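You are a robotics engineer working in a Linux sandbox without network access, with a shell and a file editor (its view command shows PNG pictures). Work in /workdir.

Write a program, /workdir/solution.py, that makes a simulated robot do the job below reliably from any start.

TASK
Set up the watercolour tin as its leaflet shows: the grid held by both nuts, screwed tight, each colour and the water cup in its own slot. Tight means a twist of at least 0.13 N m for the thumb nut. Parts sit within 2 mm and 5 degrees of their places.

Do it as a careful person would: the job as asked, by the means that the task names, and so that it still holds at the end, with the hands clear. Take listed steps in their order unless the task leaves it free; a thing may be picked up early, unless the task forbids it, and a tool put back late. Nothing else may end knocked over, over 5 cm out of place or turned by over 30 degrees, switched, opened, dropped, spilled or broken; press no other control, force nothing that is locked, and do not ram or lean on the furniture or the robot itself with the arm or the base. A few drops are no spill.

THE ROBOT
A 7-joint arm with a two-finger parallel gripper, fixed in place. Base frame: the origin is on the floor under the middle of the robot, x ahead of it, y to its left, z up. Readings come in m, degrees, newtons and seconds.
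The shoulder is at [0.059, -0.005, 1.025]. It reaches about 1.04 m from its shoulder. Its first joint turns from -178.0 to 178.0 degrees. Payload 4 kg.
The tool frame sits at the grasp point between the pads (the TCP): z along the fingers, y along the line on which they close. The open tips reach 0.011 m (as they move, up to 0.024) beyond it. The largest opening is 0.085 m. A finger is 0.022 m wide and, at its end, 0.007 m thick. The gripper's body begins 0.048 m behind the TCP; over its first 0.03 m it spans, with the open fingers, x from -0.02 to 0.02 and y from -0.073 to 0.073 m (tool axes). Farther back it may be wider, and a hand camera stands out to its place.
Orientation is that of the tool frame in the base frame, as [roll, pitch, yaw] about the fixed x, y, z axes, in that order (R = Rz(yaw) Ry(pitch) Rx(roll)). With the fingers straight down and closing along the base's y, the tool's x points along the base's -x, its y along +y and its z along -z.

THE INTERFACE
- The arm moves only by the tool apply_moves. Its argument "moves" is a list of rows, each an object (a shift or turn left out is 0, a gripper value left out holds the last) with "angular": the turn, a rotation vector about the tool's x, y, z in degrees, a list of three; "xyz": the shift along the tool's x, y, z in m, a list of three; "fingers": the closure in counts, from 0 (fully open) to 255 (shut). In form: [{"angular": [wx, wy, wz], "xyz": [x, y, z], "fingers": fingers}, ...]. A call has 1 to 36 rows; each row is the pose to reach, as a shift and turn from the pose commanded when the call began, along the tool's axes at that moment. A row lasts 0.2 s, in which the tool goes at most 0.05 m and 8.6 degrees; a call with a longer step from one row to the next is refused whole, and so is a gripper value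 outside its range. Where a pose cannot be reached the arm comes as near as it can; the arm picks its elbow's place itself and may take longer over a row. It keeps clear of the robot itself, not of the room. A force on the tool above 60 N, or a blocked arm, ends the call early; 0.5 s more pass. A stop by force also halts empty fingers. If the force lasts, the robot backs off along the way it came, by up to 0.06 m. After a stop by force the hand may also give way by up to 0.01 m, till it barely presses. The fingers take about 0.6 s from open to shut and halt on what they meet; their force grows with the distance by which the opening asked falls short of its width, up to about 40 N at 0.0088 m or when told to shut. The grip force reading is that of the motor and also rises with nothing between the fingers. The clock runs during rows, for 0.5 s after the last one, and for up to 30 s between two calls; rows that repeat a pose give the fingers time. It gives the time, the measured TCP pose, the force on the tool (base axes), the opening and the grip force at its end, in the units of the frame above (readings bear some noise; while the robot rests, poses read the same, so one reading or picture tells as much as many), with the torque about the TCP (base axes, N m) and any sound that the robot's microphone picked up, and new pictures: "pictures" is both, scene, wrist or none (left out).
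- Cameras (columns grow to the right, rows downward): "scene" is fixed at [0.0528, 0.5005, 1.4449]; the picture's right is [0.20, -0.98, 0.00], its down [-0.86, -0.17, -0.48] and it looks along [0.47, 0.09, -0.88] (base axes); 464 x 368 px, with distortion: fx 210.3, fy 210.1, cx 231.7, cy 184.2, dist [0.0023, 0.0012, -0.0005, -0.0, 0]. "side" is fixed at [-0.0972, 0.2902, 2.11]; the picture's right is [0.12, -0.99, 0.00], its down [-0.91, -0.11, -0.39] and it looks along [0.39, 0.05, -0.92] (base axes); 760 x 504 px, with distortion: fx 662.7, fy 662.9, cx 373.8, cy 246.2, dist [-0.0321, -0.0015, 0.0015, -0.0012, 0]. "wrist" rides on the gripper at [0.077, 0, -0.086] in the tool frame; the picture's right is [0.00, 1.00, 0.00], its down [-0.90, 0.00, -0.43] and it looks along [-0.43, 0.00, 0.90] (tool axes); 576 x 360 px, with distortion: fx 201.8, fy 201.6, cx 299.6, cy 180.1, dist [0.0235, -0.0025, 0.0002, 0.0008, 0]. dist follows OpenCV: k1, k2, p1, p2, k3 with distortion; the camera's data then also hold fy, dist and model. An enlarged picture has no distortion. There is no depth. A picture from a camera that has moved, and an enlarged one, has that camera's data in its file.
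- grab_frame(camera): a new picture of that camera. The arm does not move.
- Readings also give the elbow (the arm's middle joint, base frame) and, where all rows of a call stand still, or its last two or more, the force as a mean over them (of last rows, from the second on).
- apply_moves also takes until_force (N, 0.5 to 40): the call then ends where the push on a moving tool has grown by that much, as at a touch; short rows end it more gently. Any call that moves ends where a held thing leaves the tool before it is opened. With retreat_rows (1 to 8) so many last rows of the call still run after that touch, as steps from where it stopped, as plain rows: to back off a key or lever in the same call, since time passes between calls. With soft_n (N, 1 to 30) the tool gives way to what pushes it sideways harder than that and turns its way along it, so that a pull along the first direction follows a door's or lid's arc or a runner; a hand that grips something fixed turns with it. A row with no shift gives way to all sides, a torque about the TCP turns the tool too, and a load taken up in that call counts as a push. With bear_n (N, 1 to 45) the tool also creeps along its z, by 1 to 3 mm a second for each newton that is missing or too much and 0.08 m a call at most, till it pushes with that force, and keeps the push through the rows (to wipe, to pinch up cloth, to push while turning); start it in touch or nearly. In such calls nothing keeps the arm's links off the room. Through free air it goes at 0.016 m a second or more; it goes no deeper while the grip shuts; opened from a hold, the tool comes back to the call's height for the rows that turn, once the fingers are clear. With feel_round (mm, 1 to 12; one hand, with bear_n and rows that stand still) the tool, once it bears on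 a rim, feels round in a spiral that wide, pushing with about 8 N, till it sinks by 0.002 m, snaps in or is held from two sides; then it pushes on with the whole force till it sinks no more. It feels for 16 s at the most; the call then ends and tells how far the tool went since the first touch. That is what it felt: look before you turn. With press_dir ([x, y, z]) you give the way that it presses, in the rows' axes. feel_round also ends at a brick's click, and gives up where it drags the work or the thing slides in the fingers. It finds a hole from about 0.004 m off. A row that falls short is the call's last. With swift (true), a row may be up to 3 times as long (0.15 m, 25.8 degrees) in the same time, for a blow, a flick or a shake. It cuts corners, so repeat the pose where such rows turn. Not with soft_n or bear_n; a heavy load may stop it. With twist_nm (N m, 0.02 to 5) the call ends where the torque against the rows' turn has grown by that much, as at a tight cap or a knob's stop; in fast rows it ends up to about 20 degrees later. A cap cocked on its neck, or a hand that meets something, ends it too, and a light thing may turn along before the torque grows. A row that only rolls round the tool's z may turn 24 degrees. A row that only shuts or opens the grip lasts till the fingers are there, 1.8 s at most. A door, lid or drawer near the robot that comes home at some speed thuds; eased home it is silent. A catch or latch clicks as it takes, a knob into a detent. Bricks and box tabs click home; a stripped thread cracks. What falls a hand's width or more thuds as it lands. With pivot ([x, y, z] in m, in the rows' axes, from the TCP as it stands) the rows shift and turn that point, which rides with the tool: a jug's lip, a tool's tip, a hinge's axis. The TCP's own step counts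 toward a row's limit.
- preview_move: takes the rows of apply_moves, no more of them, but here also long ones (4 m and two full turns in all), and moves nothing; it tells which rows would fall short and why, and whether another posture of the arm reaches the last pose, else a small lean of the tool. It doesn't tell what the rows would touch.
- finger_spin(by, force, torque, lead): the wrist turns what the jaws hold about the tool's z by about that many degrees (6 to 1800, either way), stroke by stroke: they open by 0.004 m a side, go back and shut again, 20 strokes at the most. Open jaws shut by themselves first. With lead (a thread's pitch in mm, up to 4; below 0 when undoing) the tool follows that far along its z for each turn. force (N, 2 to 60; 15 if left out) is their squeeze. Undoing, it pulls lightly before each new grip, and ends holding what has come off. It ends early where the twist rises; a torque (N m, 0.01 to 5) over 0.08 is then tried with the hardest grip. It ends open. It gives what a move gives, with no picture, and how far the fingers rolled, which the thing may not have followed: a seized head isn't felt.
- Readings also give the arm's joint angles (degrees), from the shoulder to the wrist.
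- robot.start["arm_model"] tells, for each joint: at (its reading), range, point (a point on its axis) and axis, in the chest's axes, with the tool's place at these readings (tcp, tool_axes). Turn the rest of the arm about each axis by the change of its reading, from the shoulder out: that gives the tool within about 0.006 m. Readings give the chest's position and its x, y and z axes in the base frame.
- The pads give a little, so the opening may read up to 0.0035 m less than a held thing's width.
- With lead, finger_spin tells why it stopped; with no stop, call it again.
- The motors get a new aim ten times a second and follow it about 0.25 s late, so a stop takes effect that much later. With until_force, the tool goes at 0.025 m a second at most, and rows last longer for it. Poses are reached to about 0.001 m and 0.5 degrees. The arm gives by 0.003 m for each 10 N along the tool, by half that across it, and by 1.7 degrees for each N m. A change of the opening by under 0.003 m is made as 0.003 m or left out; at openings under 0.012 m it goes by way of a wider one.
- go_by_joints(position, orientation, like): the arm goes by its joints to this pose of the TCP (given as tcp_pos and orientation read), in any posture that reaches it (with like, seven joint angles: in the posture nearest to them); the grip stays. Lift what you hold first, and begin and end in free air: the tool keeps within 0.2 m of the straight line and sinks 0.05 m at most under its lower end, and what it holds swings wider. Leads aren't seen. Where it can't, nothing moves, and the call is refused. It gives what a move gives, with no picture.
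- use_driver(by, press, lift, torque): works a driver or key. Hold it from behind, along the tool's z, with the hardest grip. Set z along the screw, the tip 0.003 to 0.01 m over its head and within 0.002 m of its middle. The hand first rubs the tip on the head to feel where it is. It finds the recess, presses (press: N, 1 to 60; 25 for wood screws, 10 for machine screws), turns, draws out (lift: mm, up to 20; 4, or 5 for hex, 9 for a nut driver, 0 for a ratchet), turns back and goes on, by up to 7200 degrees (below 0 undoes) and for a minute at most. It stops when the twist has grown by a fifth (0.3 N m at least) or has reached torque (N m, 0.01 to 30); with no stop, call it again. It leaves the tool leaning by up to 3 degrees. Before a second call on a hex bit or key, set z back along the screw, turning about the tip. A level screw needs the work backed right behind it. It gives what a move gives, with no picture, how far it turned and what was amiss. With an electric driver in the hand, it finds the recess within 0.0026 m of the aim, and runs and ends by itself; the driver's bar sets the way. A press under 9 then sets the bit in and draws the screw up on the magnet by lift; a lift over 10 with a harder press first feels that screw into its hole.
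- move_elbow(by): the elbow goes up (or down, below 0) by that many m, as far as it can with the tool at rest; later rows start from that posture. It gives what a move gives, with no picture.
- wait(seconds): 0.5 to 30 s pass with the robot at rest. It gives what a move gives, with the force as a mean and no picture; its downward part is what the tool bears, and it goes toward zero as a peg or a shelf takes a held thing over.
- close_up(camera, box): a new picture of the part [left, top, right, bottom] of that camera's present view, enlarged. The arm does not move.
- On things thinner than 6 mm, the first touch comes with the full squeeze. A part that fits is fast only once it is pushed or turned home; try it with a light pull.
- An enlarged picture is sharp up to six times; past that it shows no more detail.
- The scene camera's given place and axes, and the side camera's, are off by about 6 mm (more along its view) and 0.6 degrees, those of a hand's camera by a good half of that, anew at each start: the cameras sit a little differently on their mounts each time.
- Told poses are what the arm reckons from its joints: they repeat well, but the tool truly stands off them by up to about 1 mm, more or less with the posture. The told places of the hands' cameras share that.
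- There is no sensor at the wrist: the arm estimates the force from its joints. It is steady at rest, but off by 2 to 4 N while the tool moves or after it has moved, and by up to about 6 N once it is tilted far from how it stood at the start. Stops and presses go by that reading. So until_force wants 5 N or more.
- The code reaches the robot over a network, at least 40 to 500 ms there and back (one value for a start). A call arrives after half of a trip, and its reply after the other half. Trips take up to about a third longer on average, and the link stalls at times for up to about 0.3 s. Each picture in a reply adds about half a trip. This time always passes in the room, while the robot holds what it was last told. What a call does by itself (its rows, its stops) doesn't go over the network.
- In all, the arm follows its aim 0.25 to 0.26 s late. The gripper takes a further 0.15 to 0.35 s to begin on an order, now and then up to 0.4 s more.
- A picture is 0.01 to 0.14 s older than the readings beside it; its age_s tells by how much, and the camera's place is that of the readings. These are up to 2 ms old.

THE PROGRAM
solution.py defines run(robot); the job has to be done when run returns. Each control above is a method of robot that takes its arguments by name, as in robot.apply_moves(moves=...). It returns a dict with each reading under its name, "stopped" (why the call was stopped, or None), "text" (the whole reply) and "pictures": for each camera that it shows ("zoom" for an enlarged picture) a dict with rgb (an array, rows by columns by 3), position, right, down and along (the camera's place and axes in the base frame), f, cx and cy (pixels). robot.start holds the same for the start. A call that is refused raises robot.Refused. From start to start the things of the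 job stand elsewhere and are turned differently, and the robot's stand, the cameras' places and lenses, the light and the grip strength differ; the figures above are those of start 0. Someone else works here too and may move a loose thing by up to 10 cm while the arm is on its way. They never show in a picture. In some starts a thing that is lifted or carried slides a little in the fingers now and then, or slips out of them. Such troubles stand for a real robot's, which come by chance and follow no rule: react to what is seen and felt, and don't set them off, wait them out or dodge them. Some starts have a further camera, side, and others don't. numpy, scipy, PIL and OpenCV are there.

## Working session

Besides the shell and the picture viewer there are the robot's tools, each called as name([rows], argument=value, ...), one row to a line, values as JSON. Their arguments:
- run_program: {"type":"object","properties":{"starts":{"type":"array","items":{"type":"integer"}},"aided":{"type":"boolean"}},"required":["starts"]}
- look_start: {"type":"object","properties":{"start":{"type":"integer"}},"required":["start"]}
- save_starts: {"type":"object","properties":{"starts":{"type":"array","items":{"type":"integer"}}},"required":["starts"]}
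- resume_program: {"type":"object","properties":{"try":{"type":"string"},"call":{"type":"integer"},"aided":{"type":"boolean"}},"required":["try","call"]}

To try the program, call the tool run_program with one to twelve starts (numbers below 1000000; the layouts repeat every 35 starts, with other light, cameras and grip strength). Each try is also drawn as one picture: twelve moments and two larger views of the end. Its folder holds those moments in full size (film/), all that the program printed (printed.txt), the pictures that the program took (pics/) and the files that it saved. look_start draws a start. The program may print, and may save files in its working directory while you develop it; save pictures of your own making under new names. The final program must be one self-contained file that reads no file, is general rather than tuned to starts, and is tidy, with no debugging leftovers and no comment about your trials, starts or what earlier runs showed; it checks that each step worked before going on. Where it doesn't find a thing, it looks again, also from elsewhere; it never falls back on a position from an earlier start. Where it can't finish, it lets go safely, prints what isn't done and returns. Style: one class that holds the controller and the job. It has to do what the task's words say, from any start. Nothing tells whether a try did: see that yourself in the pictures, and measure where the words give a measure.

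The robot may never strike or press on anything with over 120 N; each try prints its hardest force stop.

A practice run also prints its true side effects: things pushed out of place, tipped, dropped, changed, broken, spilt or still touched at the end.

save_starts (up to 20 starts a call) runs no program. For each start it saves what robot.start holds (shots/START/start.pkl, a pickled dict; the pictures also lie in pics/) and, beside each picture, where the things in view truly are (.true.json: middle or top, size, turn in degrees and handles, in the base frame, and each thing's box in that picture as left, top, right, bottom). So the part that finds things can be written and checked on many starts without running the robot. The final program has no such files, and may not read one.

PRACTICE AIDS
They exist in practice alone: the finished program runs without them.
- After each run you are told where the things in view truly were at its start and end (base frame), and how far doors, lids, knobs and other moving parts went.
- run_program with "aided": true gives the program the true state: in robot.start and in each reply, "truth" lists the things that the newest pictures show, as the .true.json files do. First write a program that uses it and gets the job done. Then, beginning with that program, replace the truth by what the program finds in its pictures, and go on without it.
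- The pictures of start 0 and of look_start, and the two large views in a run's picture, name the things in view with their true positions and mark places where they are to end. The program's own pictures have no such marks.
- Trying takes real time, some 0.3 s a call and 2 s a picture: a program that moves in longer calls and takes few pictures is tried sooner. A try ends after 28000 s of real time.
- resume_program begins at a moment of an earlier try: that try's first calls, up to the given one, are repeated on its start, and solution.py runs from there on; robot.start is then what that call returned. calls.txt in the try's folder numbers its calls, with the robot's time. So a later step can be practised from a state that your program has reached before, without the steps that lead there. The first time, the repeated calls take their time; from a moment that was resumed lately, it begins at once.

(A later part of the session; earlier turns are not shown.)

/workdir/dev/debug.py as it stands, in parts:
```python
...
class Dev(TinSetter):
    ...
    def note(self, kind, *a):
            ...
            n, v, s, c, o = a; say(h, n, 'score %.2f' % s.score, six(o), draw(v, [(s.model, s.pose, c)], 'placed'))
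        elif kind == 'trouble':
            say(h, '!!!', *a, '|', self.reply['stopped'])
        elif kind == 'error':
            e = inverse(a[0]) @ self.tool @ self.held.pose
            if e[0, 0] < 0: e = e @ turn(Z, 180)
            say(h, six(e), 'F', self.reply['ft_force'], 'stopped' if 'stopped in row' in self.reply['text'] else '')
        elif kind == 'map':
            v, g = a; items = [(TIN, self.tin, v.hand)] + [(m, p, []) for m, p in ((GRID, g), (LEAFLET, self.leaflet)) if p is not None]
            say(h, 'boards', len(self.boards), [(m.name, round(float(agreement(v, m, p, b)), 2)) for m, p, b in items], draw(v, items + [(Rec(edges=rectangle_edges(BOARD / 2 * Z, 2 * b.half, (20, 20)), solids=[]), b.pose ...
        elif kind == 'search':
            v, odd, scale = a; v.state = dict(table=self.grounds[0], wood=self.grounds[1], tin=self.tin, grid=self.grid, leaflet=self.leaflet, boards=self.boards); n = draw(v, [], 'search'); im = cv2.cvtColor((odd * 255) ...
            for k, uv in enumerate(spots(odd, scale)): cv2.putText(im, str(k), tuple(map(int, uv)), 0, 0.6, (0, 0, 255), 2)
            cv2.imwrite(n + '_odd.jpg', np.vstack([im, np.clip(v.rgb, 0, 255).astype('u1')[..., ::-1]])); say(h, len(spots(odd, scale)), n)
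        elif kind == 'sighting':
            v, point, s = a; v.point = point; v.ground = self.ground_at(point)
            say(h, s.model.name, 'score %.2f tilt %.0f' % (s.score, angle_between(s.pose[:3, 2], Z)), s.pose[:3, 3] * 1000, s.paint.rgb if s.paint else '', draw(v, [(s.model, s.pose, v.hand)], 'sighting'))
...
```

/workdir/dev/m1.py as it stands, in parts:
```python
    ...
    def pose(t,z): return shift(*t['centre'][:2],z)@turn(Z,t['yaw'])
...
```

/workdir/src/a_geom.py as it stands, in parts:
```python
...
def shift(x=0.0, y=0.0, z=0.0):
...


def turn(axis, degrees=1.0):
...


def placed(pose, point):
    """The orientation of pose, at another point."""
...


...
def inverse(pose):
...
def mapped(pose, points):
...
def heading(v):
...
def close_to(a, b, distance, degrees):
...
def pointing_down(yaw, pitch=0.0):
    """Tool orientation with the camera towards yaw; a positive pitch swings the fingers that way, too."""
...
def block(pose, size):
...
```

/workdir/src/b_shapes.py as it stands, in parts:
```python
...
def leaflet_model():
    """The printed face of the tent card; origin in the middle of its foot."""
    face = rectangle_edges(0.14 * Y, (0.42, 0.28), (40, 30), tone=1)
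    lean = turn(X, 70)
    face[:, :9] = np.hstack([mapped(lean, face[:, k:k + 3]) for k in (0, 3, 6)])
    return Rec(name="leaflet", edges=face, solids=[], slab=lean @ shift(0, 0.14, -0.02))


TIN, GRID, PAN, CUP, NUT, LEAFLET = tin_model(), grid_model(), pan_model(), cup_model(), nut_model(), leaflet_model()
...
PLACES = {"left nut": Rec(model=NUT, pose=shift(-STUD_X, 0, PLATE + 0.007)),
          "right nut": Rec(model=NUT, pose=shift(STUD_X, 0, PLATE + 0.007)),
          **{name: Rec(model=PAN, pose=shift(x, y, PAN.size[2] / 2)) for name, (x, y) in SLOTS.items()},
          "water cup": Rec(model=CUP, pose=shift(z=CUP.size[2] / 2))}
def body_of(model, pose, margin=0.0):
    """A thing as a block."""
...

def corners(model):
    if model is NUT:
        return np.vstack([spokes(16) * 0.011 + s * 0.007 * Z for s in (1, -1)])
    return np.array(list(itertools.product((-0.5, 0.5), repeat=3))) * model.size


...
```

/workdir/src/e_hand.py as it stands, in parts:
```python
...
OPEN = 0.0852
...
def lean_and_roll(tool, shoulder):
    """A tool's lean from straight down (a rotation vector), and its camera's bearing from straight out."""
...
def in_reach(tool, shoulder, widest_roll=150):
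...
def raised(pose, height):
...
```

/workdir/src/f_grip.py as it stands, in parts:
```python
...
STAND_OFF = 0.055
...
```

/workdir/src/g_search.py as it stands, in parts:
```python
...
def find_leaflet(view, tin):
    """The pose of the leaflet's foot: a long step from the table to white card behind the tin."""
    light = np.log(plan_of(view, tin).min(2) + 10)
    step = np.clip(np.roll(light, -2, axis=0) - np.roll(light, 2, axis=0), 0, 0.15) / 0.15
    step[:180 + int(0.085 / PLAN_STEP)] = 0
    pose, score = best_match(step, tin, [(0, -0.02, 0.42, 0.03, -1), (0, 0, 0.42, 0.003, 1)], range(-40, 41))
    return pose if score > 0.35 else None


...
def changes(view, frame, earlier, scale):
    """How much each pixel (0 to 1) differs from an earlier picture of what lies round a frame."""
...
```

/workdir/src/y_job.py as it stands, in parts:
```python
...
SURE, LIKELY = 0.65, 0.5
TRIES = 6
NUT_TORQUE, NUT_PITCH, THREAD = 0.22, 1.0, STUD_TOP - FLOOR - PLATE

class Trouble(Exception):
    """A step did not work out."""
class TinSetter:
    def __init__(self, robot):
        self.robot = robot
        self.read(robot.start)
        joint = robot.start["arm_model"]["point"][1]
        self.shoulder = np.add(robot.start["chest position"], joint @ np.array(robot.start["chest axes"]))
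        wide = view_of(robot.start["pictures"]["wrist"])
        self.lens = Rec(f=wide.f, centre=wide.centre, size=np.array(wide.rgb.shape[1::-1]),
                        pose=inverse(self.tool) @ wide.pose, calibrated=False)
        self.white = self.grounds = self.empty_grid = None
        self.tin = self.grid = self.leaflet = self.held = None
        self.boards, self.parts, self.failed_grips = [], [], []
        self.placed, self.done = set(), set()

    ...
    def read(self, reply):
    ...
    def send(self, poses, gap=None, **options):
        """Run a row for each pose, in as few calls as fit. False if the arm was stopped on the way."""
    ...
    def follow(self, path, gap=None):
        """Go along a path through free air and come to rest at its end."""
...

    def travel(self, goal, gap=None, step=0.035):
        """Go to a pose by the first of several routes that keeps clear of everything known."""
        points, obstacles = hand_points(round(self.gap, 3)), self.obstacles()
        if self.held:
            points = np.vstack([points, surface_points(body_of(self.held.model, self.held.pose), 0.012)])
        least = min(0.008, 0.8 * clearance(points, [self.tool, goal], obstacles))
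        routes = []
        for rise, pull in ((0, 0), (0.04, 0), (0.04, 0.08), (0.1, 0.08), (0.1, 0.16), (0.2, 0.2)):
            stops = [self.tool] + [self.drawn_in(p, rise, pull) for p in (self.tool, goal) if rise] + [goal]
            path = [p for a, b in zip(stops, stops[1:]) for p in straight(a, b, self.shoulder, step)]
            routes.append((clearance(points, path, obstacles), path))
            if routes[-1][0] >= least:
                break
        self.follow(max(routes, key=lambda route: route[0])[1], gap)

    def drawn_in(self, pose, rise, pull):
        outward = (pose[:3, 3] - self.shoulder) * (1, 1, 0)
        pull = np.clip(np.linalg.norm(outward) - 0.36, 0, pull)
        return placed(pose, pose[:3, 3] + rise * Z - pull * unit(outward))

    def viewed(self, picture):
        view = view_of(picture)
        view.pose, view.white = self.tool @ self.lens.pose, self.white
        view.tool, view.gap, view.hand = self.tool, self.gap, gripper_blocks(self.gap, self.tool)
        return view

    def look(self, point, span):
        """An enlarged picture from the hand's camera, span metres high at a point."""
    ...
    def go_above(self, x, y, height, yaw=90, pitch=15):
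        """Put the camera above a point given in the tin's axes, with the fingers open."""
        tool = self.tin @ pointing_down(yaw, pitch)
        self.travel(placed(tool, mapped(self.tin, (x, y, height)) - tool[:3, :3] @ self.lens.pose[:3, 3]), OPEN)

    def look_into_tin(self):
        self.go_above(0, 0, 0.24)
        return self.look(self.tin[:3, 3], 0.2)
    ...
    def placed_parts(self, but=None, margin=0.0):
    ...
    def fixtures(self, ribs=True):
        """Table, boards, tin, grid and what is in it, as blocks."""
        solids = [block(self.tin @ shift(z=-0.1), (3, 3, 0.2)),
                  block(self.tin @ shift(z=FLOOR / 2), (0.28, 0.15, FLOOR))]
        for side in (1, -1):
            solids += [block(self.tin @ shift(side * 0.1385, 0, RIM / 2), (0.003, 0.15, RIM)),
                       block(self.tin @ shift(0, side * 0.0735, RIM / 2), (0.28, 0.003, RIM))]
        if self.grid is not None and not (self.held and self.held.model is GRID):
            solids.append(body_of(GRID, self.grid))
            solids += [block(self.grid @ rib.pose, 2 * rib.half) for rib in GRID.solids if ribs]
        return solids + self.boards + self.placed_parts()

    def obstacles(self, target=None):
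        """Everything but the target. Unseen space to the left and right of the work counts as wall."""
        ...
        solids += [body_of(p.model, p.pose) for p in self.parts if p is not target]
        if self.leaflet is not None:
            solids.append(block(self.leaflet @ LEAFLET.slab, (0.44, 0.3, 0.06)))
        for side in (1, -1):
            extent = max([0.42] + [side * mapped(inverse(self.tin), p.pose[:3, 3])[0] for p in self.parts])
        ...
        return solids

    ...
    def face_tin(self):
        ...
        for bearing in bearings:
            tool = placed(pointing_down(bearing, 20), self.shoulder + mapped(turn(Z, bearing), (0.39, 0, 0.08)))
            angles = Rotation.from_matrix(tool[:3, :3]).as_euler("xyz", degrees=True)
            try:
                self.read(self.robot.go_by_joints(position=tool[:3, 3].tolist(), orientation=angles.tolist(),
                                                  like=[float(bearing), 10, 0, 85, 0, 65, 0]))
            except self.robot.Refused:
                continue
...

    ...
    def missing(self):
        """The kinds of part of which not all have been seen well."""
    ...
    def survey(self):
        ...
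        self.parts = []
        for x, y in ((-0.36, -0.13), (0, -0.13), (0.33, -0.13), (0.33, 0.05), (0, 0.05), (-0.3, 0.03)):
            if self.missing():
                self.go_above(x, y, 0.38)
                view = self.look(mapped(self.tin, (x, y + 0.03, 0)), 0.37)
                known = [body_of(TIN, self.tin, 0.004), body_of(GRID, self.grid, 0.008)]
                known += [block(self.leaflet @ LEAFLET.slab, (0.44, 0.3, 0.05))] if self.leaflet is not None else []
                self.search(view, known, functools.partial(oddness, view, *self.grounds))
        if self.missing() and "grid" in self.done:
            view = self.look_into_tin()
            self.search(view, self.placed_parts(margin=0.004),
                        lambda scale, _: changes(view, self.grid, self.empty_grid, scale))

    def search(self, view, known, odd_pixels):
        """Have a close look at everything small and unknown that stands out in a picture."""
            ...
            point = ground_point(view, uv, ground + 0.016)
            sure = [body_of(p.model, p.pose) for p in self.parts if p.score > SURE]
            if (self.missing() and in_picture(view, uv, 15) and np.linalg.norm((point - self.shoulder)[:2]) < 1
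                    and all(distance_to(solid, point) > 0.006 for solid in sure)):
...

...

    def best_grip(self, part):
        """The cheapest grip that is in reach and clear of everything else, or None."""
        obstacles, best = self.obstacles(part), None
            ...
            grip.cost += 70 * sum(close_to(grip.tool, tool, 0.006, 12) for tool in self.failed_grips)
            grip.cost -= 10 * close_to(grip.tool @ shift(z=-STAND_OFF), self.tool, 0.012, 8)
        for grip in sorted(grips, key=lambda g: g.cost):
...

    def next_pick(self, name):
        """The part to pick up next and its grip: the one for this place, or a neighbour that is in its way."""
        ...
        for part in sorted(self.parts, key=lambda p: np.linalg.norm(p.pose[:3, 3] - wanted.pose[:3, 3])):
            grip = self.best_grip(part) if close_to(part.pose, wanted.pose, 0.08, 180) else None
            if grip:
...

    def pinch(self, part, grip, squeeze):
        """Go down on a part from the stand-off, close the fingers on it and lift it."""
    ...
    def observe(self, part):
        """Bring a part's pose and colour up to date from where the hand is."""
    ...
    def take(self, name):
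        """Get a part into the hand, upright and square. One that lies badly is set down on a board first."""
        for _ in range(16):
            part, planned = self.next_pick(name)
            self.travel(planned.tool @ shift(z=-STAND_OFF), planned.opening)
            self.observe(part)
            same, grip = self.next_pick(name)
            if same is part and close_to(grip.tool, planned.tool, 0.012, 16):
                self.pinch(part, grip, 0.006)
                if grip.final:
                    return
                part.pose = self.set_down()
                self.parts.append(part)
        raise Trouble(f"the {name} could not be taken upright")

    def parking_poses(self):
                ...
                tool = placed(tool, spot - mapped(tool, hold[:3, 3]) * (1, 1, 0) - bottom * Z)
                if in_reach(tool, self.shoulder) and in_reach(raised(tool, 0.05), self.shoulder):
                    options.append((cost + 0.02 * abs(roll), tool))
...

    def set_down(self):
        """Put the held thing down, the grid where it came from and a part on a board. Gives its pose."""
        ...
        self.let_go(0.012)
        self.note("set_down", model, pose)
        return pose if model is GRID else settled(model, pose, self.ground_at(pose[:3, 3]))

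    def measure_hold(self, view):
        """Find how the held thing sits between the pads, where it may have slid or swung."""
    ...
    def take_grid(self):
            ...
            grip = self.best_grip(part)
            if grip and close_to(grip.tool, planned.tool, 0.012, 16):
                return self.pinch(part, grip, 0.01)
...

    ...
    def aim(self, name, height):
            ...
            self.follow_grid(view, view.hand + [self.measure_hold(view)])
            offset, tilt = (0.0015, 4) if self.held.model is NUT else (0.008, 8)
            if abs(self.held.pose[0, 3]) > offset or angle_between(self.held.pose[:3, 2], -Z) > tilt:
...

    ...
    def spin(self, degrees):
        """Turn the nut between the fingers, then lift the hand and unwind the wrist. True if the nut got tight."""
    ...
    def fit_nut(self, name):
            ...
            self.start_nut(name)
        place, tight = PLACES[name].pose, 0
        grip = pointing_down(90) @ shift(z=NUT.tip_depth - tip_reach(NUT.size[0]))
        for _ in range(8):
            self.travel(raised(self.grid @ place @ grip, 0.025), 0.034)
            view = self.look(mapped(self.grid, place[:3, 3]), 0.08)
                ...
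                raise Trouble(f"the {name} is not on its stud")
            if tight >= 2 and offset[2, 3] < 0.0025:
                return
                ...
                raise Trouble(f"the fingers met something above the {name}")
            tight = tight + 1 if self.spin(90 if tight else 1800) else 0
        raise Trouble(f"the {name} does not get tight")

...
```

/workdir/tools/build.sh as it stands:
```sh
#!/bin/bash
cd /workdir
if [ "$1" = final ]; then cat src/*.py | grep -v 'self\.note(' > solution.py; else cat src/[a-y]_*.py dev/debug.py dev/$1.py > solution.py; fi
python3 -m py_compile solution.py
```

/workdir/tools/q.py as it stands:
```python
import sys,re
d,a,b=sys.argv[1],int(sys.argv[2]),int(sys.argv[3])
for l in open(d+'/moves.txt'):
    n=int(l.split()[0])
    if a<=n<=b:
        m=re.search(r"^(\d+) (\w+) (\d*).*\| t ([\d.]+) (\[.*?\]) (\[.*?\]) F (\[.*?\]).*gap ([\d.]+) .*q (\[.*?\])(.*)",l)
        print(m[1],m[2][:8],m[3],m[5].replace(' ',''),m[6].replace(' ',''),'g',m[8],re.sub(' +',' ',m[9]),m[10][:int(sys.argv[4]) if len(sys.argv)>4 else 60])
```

```bash
cd /workdir && for d in runs/020_start*; do grep -B4 'askew' $d/log.txt | grep -v ' grid ' | cut -c1-170 | sed "s/^/${d#runs/020_start} /"; done; echo; grep -h -A1 'pinch nut final' runs/020_start*/log.txt | grep hold | cut -c1-100 | head -40
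```

```text
24 95 335s observe nut score 0.90 tilt 1 moved [ 0.73  0.19 -0.88] low 739.6  v042
24 98 342s pinch nut final cost -10 open 0.036 gap 0.0216 f 30 lean/roll [ 0. -1.  0.] -26.0 err [ 0.81 -0.04  0.05 -0.2   0.2   0.03]
24 102 348s hold score 0.98 pos [-1.54  0.07 21.77] change [-0.66  0.07  0.95] [ 0.45 -0.48  0.03] v043
24 102 348s trouble !!! right nut the right nut sits askew in the fingers | None
43 56 107s observe nut score 0.95 tilt 0 moved [-0.58 -0.01 -1.01] low 739.5  v031
43 59 115s pinch nut final cost -10 open 0.036 gap 0.0213 f 18 lean/roll [-0.  0.  0.] 26.0 err [ 0.57 -0.88 -0.31  0.07  0.2  -0.35]
43 63 120s hold score 0.99 pos [-1.54  0.03 21.97] change [-0.89  0.03  0.79] [ 0.18 -0.57 -0.1 ] v032
43 63 120s trouble !!! left nut the left nut sits askew in the fingers | None
52 56 93s observe nut score 0.93 tilt 1 moved [ 0.72 -0.13 -0.68] low 739.8  v030
52 59 99s pinch nut final cost -10 open 0.036 gap 0.0216 f 31 lean/roll [0. 1. 0.] -4.0 err [ 1.03 -0.29 -0.18  0.01 -0.04  0.09]
52 63 104s hold score 0.97 pos [-2.03  0.   22.06] change [-1.01  0.    1.  ] [-0.42 -0.46  0.05] v031
52 63 104s trouble !!! left nut the left nut sits askew in the fingers | None
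78 55 92s observe nut score 0.94 tilt 1 moved [-0.22  0.63  0.11] low 739.6  v030
78 58 99s pinch nut final cost -10 open 0.036 gap 0.0204 f 20 lean/roll [-0. -1.  0.] 44.0 err [ 0.6   0.59 -0.01  0.15 -0.05  0.06]
78 62 105s hold score 0.98 pos [-1.54  0.06 22.47] change [-0.96  0.06  1.58] [ 0.27  0.2  -0.  ] v031
78 62 105s trouble !!! left nut the left nut sits askew in the fingers | None

62 100s hold score 0.99 pos [-1.26 -0.05 22.01] change [-1.07 -0.05  0.92] [ 0.18 -0.44  0.08] v031
100 326s hold score 1.01 pos [-1.11 -0.02 21.48] change [-0.94 -0.02  1.05] [ 1.09 -0.81  0.  ] v042
144 324s hold score 0.96 pos [-0.42 -0.11 20.39] change [-0.04 -0.11 -0.83] [ 0.74 -0.14 -0.37] v075
182 573s hold score 0.98 pos [-1.42 -0.06 23.68] change [-1.26 -0.06  1.95] [ 0.86 -0.63  0.11] v086
62 133s hold score 0.99 pos [-0.57  0.01 21.99] change [-0.42  0.01  0.44] [-0.27 -0.66 -0.  ] v031
101 395s hold score 0.99 pos [-0.11  0.01 21.54] change [-0.73  0.01  0.85] [ 0.39 -0.29 -0.  ] v042
65 118s hold score 0.97 pos [-0.75  0.   22.19] change [-0.75  0.    0.99] [0.69 0.07 0.11] v032
102 348s hold score 0.98 pos [-1.54  0.07 21.77] change [-0.66  0.07  0.95] [ 0.45 -0.48  0.03] v043
148 423s hold score 0.99 pos [-0.32  0.02 20.7 ] change [-0.63  0.02  0.57] [-0.29 -0.06 -0.23] v069
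98 173s hold score 0.98 pos [-0.97 -0.04 21.76] change [-0.98 -0.04  1.43] [-0.45  0.27  0.35] v053
149 432s hold score 0.99 pos [-0.1  -0.05 20.43] change [-0.27 -0.05  0.  ] [ 0.09  0.13 -0.  ] v065
63 120s hold score 0.99 pos [-1.54  0.03 21.97] change [-0.89  0.03  0.79] [ 0.18 -0.57 -0.1 ] v032
113 210s hold score 0.97 pos [-0.33 -0.03 20.49] change [-0.42 -0.03  0.08] [-0.66  0.27 -0.  ] v055
152 291s hold score 0.98 pos [-0.73 -0.05 20.27] change [-0.25 -0.05 -0.26] [-1.38 -2.76 -0.29] v060
217 581s hold score 1.00 pos [-1.18  0.01 20.55] change [-0.58  0.01 -0.23] [-0.2  -0.37  0.  ] v091
63 104s hold score 0.97 pos [-2.03  0.   22.06] change [-1.01  0.    1.  ] [-0.42 -0.46  0.05] v031
102 161s hold score 0.99 pos [ 0.57 -0.02 19.48] change [ 0.09 -0.02 -1.52] [-1.02 -0.34  0.  ] v053
155 410s hold score 0.99 pos [ 0.37 -0.   19.61] change [ 0.27 -0.   -1.3 ] [ 0.37 -0.27  0.  ] v067
62 106s hold score 1.00 pos [-1.24  0.   21.77] change [-0.66  0.    0.81] [ 0.03 -1.23 -0.09] v031
100 336s hold score 1.00 pos [-1.46  0.02 21.04] change [-0.88  0.02  0.95] [ 0.47 -0.84 -0.  ] v042
68 119s hold score 0.99 pos [-1.2  -0.04 21.53] change [-1.   -0.04  0.75] [ 0.71  0.13 -0.08] v034
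118 377s hold score 1.00 pos [ 0.65 -0.   19.3 ] change [ 0.39 -0.   -1.14] [0.11 0.14 0.34] v046
62 105s hold score 0.98 pos [-1.54  0.06 22.47] change [-0.96  0.06  1.58] [ 0.27  0.2  -0.  ] v031
111 184s hold score 0.99 pos [ 0.6   0.04 20.53] change [ 0.28  0.04 -0.22] [-0.22  0.32 -0.  ] v053
148 416s hold score 1.00 pos [-0.76  0.05 21.09] change [-0.95  0.05 -0.28] [ 0.21 -0.78 -0.  ] v064
64 107s hold score 0.99 pos [-1.46 -0.06 21.32] change [-1.03 -0.06  1.  ] [-0.33  0.13 -0.32] v032
102 334s hold score 0.99 pos [-0.73 -0.05 20.44] change [-0.01 -0.05 -0.49] [-0.79  0.06  0.06] v043
62 104s hold score 1.00 pos [-0.38 -0.05 22.14] change [-0.37 -0.05  0.96] [-0.51 -0.62  0.28] v031
214 645s hold score 0.98 pos [-0.04 -0.05 19.88] change [-0.29 -0.05 -0.71] [-1.02  0.36  0.64] v093
```

```bash
cd /workdir && grep -n -B30 'does not get tight' runs/020_start98/log.txt | grep -v ' grid score' | cut -c1-260 | tail -24; grep -A14 'does not get tight' runs/020_start98/log.txt | grep 'spin\|placed' | cut -c1-200
```

```text
33-58 100s pinch nut final cost -10 open 0.036 gap 0.0217 f 12 lean/roll [ 0. -0.  0.] -14.0 err [ 0.04 -0.55 -0.31 -0.   -0.1  -0.22]
34-62 104s hold score 1.00 pos [-0.38 -0.05 22.14] change [-0.37 -0.05  0.96] [-0.51 -0.62  0.28] v031
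36-63 106s error [ 0.58  0.22  9.5  -0.77 -0.81 42.88] F [0.1, -0.2, -0.5] 
37-64 108s error [ 0.49 -0.14  5.51 -1.   -0.28 42.28] F [0.5, -0.4, 2.8] stopped
38-65 156s spin ['fingers rolled: 720.0', 'strokes: 5'] None
40-70 165s placed left nut score 0.97 [-0.39 -0.16  3.93 -0.57  0.36 -0.22] v034
41-73 230s spin ['fingers rolled: 920.0', 'strokes: 6'] None
43-78 240s placed left nut score 0.96 [-0.51 -0.05  1.38 -0.64 -0.28  0.12] v036
44-81 296s spin ['fingers rolled: 573.0', 'strokes: 6', 'stopped: the twist at the wrist rose to the torque asked for'] the twist at the wrist rose to the torque asked for
46-85 301s placed left nut score 0.95 [-0.59 -0.04 -0.11 -0.51  0.17 -0.06] v038
47-88 320s spin ['fingers rolled: 90.0', 'strokes: 2'] None
49-92 325s placed left nut score 0.96 [-0.64 -0.14 -0.28 -0.76  0.2  -0.22] v040
50-95 343s spin ['fingers rolled: 39.0', 'strokes: 2', 'stopped: the twist at the wrist rose to the torque asked for'] the twist at the wrist rose to the torque asked for
52-99 347s placed left nut score 0.96 [-0.59 -0.06 -0.16 -0.59  0.04  0.05] v042
53-102 358s spin ['fingers rolled: 90.0', 'strokes: 2'] None
55-106 364s placed left nut score 0.97 [-0.61 -0.09 -0.19 -0.52  0.15 -0.  ] v044
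56-109 382s spin ['fingers rolled: 48.0', 'strokes: 2', 'stopped: the twist at the wrist rose to the torque asked for'] the twist at the wrist rose to the torque asked for
58-113 386s placed left nut score 0.96 [-0.61 -0.15 -0.3  -0.85 -0.01 -0.12] v046
59-116 398s spin ['fingers rolled: 90.0', 'strokes: 2'] None
61-120 404s placed left nut score 0.97 [-0.62 -0.15 -0.21 -0.56  0.44 -0.26] v048
62-123 435s spin ['fingers rolled: 213.0', 'strokes: 4', 'stopped: the twist at the wrist rose to the torque asked for'] the twist at the wrist rose to the torque asked for
63:125 438s trouble !!! left nut the left nut does not get tight | None
```

```bash
cd /workdir && grep -B8 'could not be taken' runs/020_start28/log.txt | cut -c1-200; python3 tools/q.py runs/020_start28 333 345 30; grep -h '!!!' runs/020_start{28,98,43,78,6,16,18,63}/log.txt | cut -c1-110
```

```text
350 977s observe pan score 0.79 tilt 88 moved [-1.05 -1.09 -0.59] low 748.4 [0.33 0.41 0.3 ] v116
352 981s observe pan score 0.85 tilt 105 moved [ 1.84  0.33 -0.79] low 748.0 [0.25 0.44 0.25] v117
354 985s observe pan score 0.82 tilt 89 moved [-1.74 -0.5  -0.29] low 748.2 [0.32 0.4  0.29] v118
356 988s observe pan score 0.82 tilt 105 moved [0.9  1.6  2.15] low 747.8 [0.25 0.45 0.25] v119
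358 992s observe pan score 0.83 tilt 89 moved [-1.4  -1.74 -3.59] low 748.1 [0.68 0.67 0.65] v120
360 996s observe pan score 0.84 tilt 105 moved [ 2.21 -0.08  2.86] low 748.1 [0.23 0.42 0.23] v121
362 1000s observe pan score 0.72 tilt 88 moved [-0.92 -1.22  0.24] low 748.1 [0.37 0.45 0.34] v122
364 1004s observe pan score 0.81 tilt 108 moved [ 1.24  1.99 -0.87] low 748.0 [0.21 0.4  0.2 ] v123
364 1004s trouble !!! green pan the green pan could not be taken upright | None
333 apply_mo 3 [0.618,0.1387,0.783] [-179.9,24.1,14.6] g 0.0481 [ 11 73 -13 34 11 98 -4]   []
334 apply_mo 5 [0.6389,0.1445,0.8295] [-179.8,23.9,14.5] g 0.0481 [ 12 76 -12 16 11 111 -2]   []
335 apply_mo 12 [0.5565,0.1222,0.8145] [-179.9,-45.0,14.6] g 0.0507 [ 20 40 9 136 9 -42 -9]   []
337 apply_mo 8 [0.6065,0.129,0.8364] [-173.7,-5.3,15.8] g 0.0507 [ 0 44 -17 84 7 48 0]   []
339 apply_mo 8 [0.5567,0.1194,0.8168] [-171.4,-44.5,6.3] g 0.0507 [ 6 40 -4 136 6 -40 -5]   []
341 apply_mo 8 [0.6053,0.1351,0.8347] [179.9,-5.0,14.2] g 0.0507 [10 43 -6 85 6 48 -4]   []
343 apply_mo 8 [0.5551,0.1273,0.8176] [165.9,-43.8,28.1] g 0.0507 [ 35 41 21 137 4 -41 -6]   []
345 apply_mo 8 [0.6046,0.1376,0.8354] [178.7,-5.3,13.7] g 0.0507 [12 43 -5 85 7 47 -6]   []
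60 113s trouble !!! left nut the fingers missed the nut | None
364 1004s trouble !!! green pan the green pan could not be taken upright | None
125 438s trouble !!! left nut the left nut does not get tight | None
183 595s trouble !!! right nut the nut slipped out of the fingers | stopped in row 4: the held thing left the 
416 1160s trouble !!! green pan the pan slipped out of the fingers | stopped in row 5: the held thing left the
63 120s trouble !!! left nut the left nut sits askew in the fingers | None
182 517s trouble !!! right nut the nut is not where it was | None
62 105s trouble !!! left nut the left nut sits askew in the fingers | None
234 722s trouble !!! red pan the pan slipped out of the fingers | stopped in row 7: the held thing left the to
294 814s trouble !!! purple pan the fingers missed the pan | None
63 145s trouble !!! left nut the nut slipped out of the fingers | stopped in row 8: the held thing left the to
96 216s trouble !!! left nut the fingers met something above the nut | None
306 1001s trouble !!! teal pan the teal pan is nowhere to be seen | None
333 1044s trouble !!! teal pan the teal pan is nowhere to be seen | None
361 1102s trouble !!! teal pan the teal pan is nowhere to be seen | None
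389 1160s trouble !!! teal pan the teal pan is nowhere to be seen | None
417 1222s trouble !!! teal pan the teal pan is nowhere to be seen | None
444 1281s trouble !!! teal pan the teal pan is nowhere to be seen | None
163 706s trouble !!! yellow pan the pan is not where it was | None
309 960s trouble !!! green pan the pan is not where it was | None
349 1043s trouble !!! brown pan the arm did not get to where it was sent | None
361 1065s trouble !!! brown pan the arm did not get to where it was sent | None
373 1088s trouble !!! brown pan the arm did not get to where it was sent | None
385 1112s trouble !!! brown pan the arm did not get to where it was sent | None
397 1136s trouble !!! brown pan the arm did not get to where it was sent | None
409 1160s trouble !!! brown pan the arm did not get to where it was sent | None
```

```bash
cd /workdir && python3 - <<'E'
import re
def sub(f,a,b,n=1):
    s=open(f).read(); assert s.count(a)>=1,(f,a); 
    if n: assert s.count(a)==n,(f,a,s.count(a))
    open(f,'w').write(s.replace(a,b))
J='src/y_job.py'
sub(J,'''    def travel(self, goal, gap=None, step=0.035):
        """Go to a pose by the first of several routes that keeps clear of everything known."""
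''','''    def travel(self, goal, gap=None, step=0.035):
        """Go to a distant pose. An arm that steep work has bent out of its working posture first returns to it."""
        joints = self.reply["joint angles"]
        if abs(joints[2]) > 75 or abs(joints[4]) > 90 or (joints[5] < 10 and not self.held and self.worked_steeply):
            bearing, roll = heading(self.tool[:3, 3] - self.shoulder), lean_and_roll(self.tool, self.shoulder)[1]
            self.send(self.route(self.home(bearing, roll), step))
            if self.tool[2, 3] < self.tin[2, 3] + 0.25:
                raise Trouble("the arm does not rise")
            self.take_posture(bearing)
        self.follow(self.route(goal, step), gap)

    def home(self, bearing, roll=0):
        return placed(turn(Z, bearing) @ turn(Y, -20) @ pointing_down(roll),
                      self.shoulder + mapped(turn(Z, bearing), (0.39, 0, 0.08)))

    def take_posture(self, bearing):
        """Go by the joints into the working posture: elbow up, wrist straight, camera outward."""
        tool = self.home(bearing)
        angles = Rotation.from_matrix(tool[:3, :3]).as_euler("xyz", degrees=True)
        self.read(self.robot.go_by_joints(position=tool[:3, 3].tolist(), orientation=angles.tolist(),
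                                          like=[float(bearing), 10, 0, 85, 0, 65, 0]))

    def route(self, goal, step):
        """The first of several paths to a pose that keeps clear of everything known."""
''')
sub(J,"        self.follow(max(routes, key=lambda route: route[0])[1], gap)\n","        return max(routes, key=lambda route: route[0])[1]\n")
sub(J,''' or (joints[5] < 10 and not self.held and self.worked_steeply):''',''':''')
sub(J,'''            tool = placed(pointing_down(bearing, 20), self.shoulder + mapped(turn(Z, bearing), (0.39, 0, 0.08)))
            angles = Rotation.from_matrix(tool[:3, :3]).as_euler("xyz", degrees=True)
            try:
                self.read(self.robot.go_by_joints(position=tool[:3, 3].tolist(), orientation=angles.tolist(),
                                                  like=[float(bearing), 10, 0, 85, 0, 65, 0]))
''','''            try:
                self.take_posture(bearing)
''')
E
python3 - <<'E'
exec(open('/workdir/tools/lib.py').read())
print(np.allclose(turn(Z,30)@turn(Y,-20)@pointing_down(0), pointing_down(30,20)))
E
```

```text
True
```

```bash
cd /workdir && cat > tools/sub.py <<'E'
def sub(f,a,b,n=1):
    s=open(f).read(); assert s.count(a)>=1,(f,a)
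    if n: assert s.count(a)==n,(f,a,s.count(a))
    open(f,'w').write(s.replace(a,b))
J='/workdir/src/y_job.py'
E
python3 - <<'E'
exec(open('tools/sub.py').read())
s=open(J).read()
a=s.index('    def travel(self'); b=s.index('    def take_posture(')
s=s[:a]+'''    def travel(self, goal, gap=None, step=0.035):
        """Go to a distant pose; by way of the working posture if the arm has twisted out of it."""
        if abs(self.reply["joint angles"][2]) > 75 or abs(self.reply["joint angles"][4]) > 90:
            self.go_home()
        self.follow(self.route(goal, step), gap)

    def home(self, bearing, roll=0):
        """The tool's pose high up and close to the robot."""
        frame = placed(turn(Z, bearing), self.shoulder)
        return frame @ shift(0.39, 0, 0.08) @ turn(Y, -20) @ pointing_down(roll)

    def go_home(self):
        bearing, roll = heading(self.tool[:3, 3] - self.shoulder), lean_and_roll(self.tool, self.shoulder)[1]
        self.send(self.route(self.home(bearing, roll), 0.035))
        if self.tool[2, 3] < self.tin[2, 3] + 0.25:
            raise Trouble("the arm does not rise")
        self.take_posture(bearing)

'''+s[b:]
open(J,'w').write(s)
sub(J,'''        self.note("set_down", model, pose)
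''','''        self.note("set_down", model, pose)
        if self.reply["joint angles"][5] < 10:  # the wrist is past its dead point and could flip on the way back
            self.go_home()
''')
sub(J,'''                if in_reach(tool, self.shoulder) and in_reach(raised(tool, 0.05), self.shoulder):''',
'''                if all(in_reach(t, self.shoulder) for t in (tool, raised(tool, 0.05), tool @ shift(z=-0.03))):''')
# leaflet as a tent
sub('src/b_shapes.py','''    return Rec(name="leaflet", edges=face, solids=[], slab=lean @ shift(0, 0.14, -0.02))''',
'''    front = lean @ shift(0, 0.14, -0.02)
    return Rec(name="leaflet", edges=face, solids=[], sides=(front, shift(y=0.193) @ turn(Z, 180) @ front))''')
sub('src/b_shapes.py','"""The printed face of the tent card; origin in the middle of its foot."""','"""The printed face of the tent card and its two sides; origin in the middle of the face\'s foot."""')
sub(J,'''        if self.leaflet is not None:
            solids.append(block(self.leaflet @ LEAFLET.slab, (0.44, 0.3, 0.06)))
''','''        solids += self.leaflet
''')
sub(J,'''        self.tin = self.grid = self.leaflet = self.held = None
        self.boards, self.parts, self.failed_grips = [], [], []
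''','''        self.tin = self.grid = self.held = None
        self.boards, self.leaflet, self.parts, self.failed_grips = [], [], [], []
        self.sidesteps = itertools.cycle(((0, 0), (0.06, -0.04), (-0.06, 0.03)))
''')
sub('src/g_search.py','''    """The pose of the leaflet's foot: a long step from the table to white card behind the tin."""''','''    """The leaflet's sides as blocks. Its foot is a long step from the table to white card behind the tin."""''')
sub('src/g_search.py','''    return pose if score > 0.35 else None''','''    return [block(pose @ side, (0.44, 0.3, 0.06)) for side in LEAFLET.sides if score > 0.35]''')
sub(J,'''        for x, y in ((-0.36, -0.13), (0, -0.13), (0.33, -0.13), (0.33, 0.05), (0, 0.05), (-0.3, 0.03)):
            if self.missing():
                self.go_above(x, y, 0.38)
                view = self.look(mapped(self.tin, (x, y + 0.03, 0)), 0.37)
                known = [body_of(TIN, self.tin, 0.004), body_of(GRID, self.grid, 0.008)]
                known += [block(self.leaflet @ LEAFLET.slab, (0.44, 0.3, 0.05))] if self.leaflet is not None else []
                self.search(view, known, functools.partial(oddness, view, *self.grounds))
        if self.missing() and "grid" in self.done:
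            view = self.look_into_tin()
            self.search(view, self.placed_parts(margin=0.004),
                        lambda scale, _: changes(view, self.grid, self.empty_grid, scale))
''','''        for x, y in np.add(SURVEY, next(self.sidesteps)):
            if self.missing():
                self.go_above(x, min(y, 0.05), 0.38, pitch=15 + 100 * max(y - 0.05, 0))
                view = self.look(mapped(self.tin, (x, y + 0.03, 0)), 0.37)
                known = [body_of(TIN, self.tin, 0.004), body_of(GRID, self.grid, 0.008)]
                known += [block(side.pose, 2 * side.half - 0.012) for side in self.leaflet]
                self.search(view, known, functools.partial(oddness, view, *self.grounds))
        if self.missing() and "grid" in self.done:
            view = self.look_into_tin()
            self.search(view, self.placed_parts(margin=0.004) + ribs_of(self.grid, 0.004),
                        lambda scale, _: changes(view, self.grid, self.empty_grid, scale))
''')
sub(J,'''TRIES = 6
''','''TRIES = 8
SURVEY = ((-0.36, -0.13), (0, -0.13), (0.33, -0.13), (0.33, 0.05), (0.36, 0.22), (0, 0.05), (-0.3, 0.03), (-0.36, 0.22))
''')
sub(J,'''            solids.append(body_of(GRID, self.grid))
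            solids += [block(self.grid @ rib.pose, 2 * rib.half) for rib in GRID.solids if ribs]
''','''            solids += [body_of(GRID, self.grid)] + (ribs_of(self.grid) if ribs else [])
''')
sub('src/b_shapes.py','''def corners(model):''','''def ribs_of(grid, margin=0.0):
    return [block(grid @ rib.pose, 2 * rib.half + margin) for rib in GRID.solids]


def corners(model):''')
sub(J,'''        tool = self.tin @ pointing_down(yaw, pitch)
        self.travel(placed(tool, mapped(self.tin, (x, y, height)) - tool[:3, :3] @ self.lens.pose[:3, 3]), OPEN)
''','''        tool = self.tin @ pointing_down(yaw, pitch)
        tool = placed(tool, mapped(self.tin, (x, y, height)) - tool[:3, :3] @ self.lens.pose[:3, 3])
        nearer = [self.drawn_in(tool, 0, pull) for pull in np.arange(0, 0.3, 0.02)]
        self.travel(next((pose for pose in nearer if in_reach(pose, self.shoulder)), tool), OPEN)
''')
sub(J,'''"""Put the camera above a point given in the tin's axes, with the fingers open."""''','''"""Put the camera above a point given in the tin's axes, or as near as it reaches, with the fingers open."""''')
sub(J,'''            sure = [body_of(p.model, p.pose) for p in self.parts if p.score > SURE]
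''','''            sure = [body_of(p.model, p.pose) for p in self.parts if p.score > SURE] + self.placed_parts(margin=-0.012)
''')
# hysteresis
sub(J,'''    def best_grip(self, part):
        """The cheapest grip that is in reach and clear of everything else, or None."""''','''    def best_grip(self, part, stay=10):
        """The cheapest grip in reach and clear of all else, or None. Those right below the hand cost stay less."""''')
sub(J,'''            grip.cost -= 10 * close_to(grip.tool @ shift(z=-STAND_OFF), self.tool, 0.012, 8)''','''            grip.cost -= stay * self.is_poised_for(grip)''')
sub(J,'''    def next_pick(self, name):''','''    def is_poised_for(self, grip):
        return close_to(grip.tool, self.tool @ shift(z=STAND_OFF), 0.012, 16)

    def next_pick(self, name, stay=10):''')
sub(J,'''            grip = self.best_grip(part) if close_to''','''            grip = self.best_grip(part, stay) if close_to''')
sub(J,'''        for _ in range(16):
            part, planned = self.next_pick(name)
            self.travel(planned.tool @ shift(z=-STAND_OFF), planned.opening)
            self.observe(part)
            same, grip = self.next_pick(name)
            if same is part and close_to(grip.tool, planned.tool, 0.012, 16):
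                self.pinch(part, grip, 0.006)
                if grip.final:
                    return
                part.pose = self.set_down()
                self.parts.append(part)
''','''        looks = 0
        for _ in range(20):
            part, planned = self.next_pick(name)
            self.travel(planned.tool @ shift(z=-STAND_OFF), planned.opening)
            self.observe(part)
            looks += 1
            same, grip = self.next_pick(name, 10 * looks ** 2)
            if same is part and self.is_poised_for(grip):
                self.pinch(part, grip, 0.006)
                if grip.final:
                    return
                part.pose, looks = self.set_down(), 0
                self.parts.append(part)
''')
sub(J,'''            if grip and close_to(grip.tool, planned.tool, 0.012, 16):''','''            if grip and self.is_poised_for(grip):''')
sub(J,"(0.0015, 4) if","(0.0025, 4) if")
sub(J,'''        place, tight = PLACES[name].pose, 0
''','''        place, stops = PLACES[name].pose, []
''')
sub(J,'''        for _ in range(8):
            self.travel(raised(self.grid @ place @ grip''','''        for _ in range(10):
            self.travel(raised(self.grid @ place @ grip''')
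sub(J,"            if tight >= 2 and offset[2, 3] < 0.0025:","            if sum(stops) >= 2 and stops[-1] and offset[2, 3] < 0.0025:")
sub(J,"            tight = tight + 1 if self.spin(90 if tight else 1800) else 0\n","            stops.append(self.spin(360 if any(stops) else 1800))\n")
sub('dev/debug.py',"[(m, p, []) for m, p in ((GRID, g), (LEAFLET, self.leaflet)) if p is not None]","[(m, p, []) for m, p in ((GRID, g), (LEAFLET, self.leaflet[0].pose @ inverse(LEAFLET.sides[0]) if self.leaflet else None)) if p is not None]")
E
grep -n 'leaflet' src/y_job.py; tools/build.sh m3
```

```text
26:        self.boards, self.leaflet, self.parts, self.failed_grips = [], [], [], []
167:        solids += self.leaflet
221:        """Find tin, grid, boards and leaflet from high above."""
234:            self.tin, self.boards, self.leaflet = tin, find_boards(view, tin), find_leaflet(view, tin)
256:                known += [block(side.pose, 2 * side.half - 0.012) for side in self.leaflet]
674:        """Do the leaflet's steps in their order; after a mishap, take stock and go on."""
```

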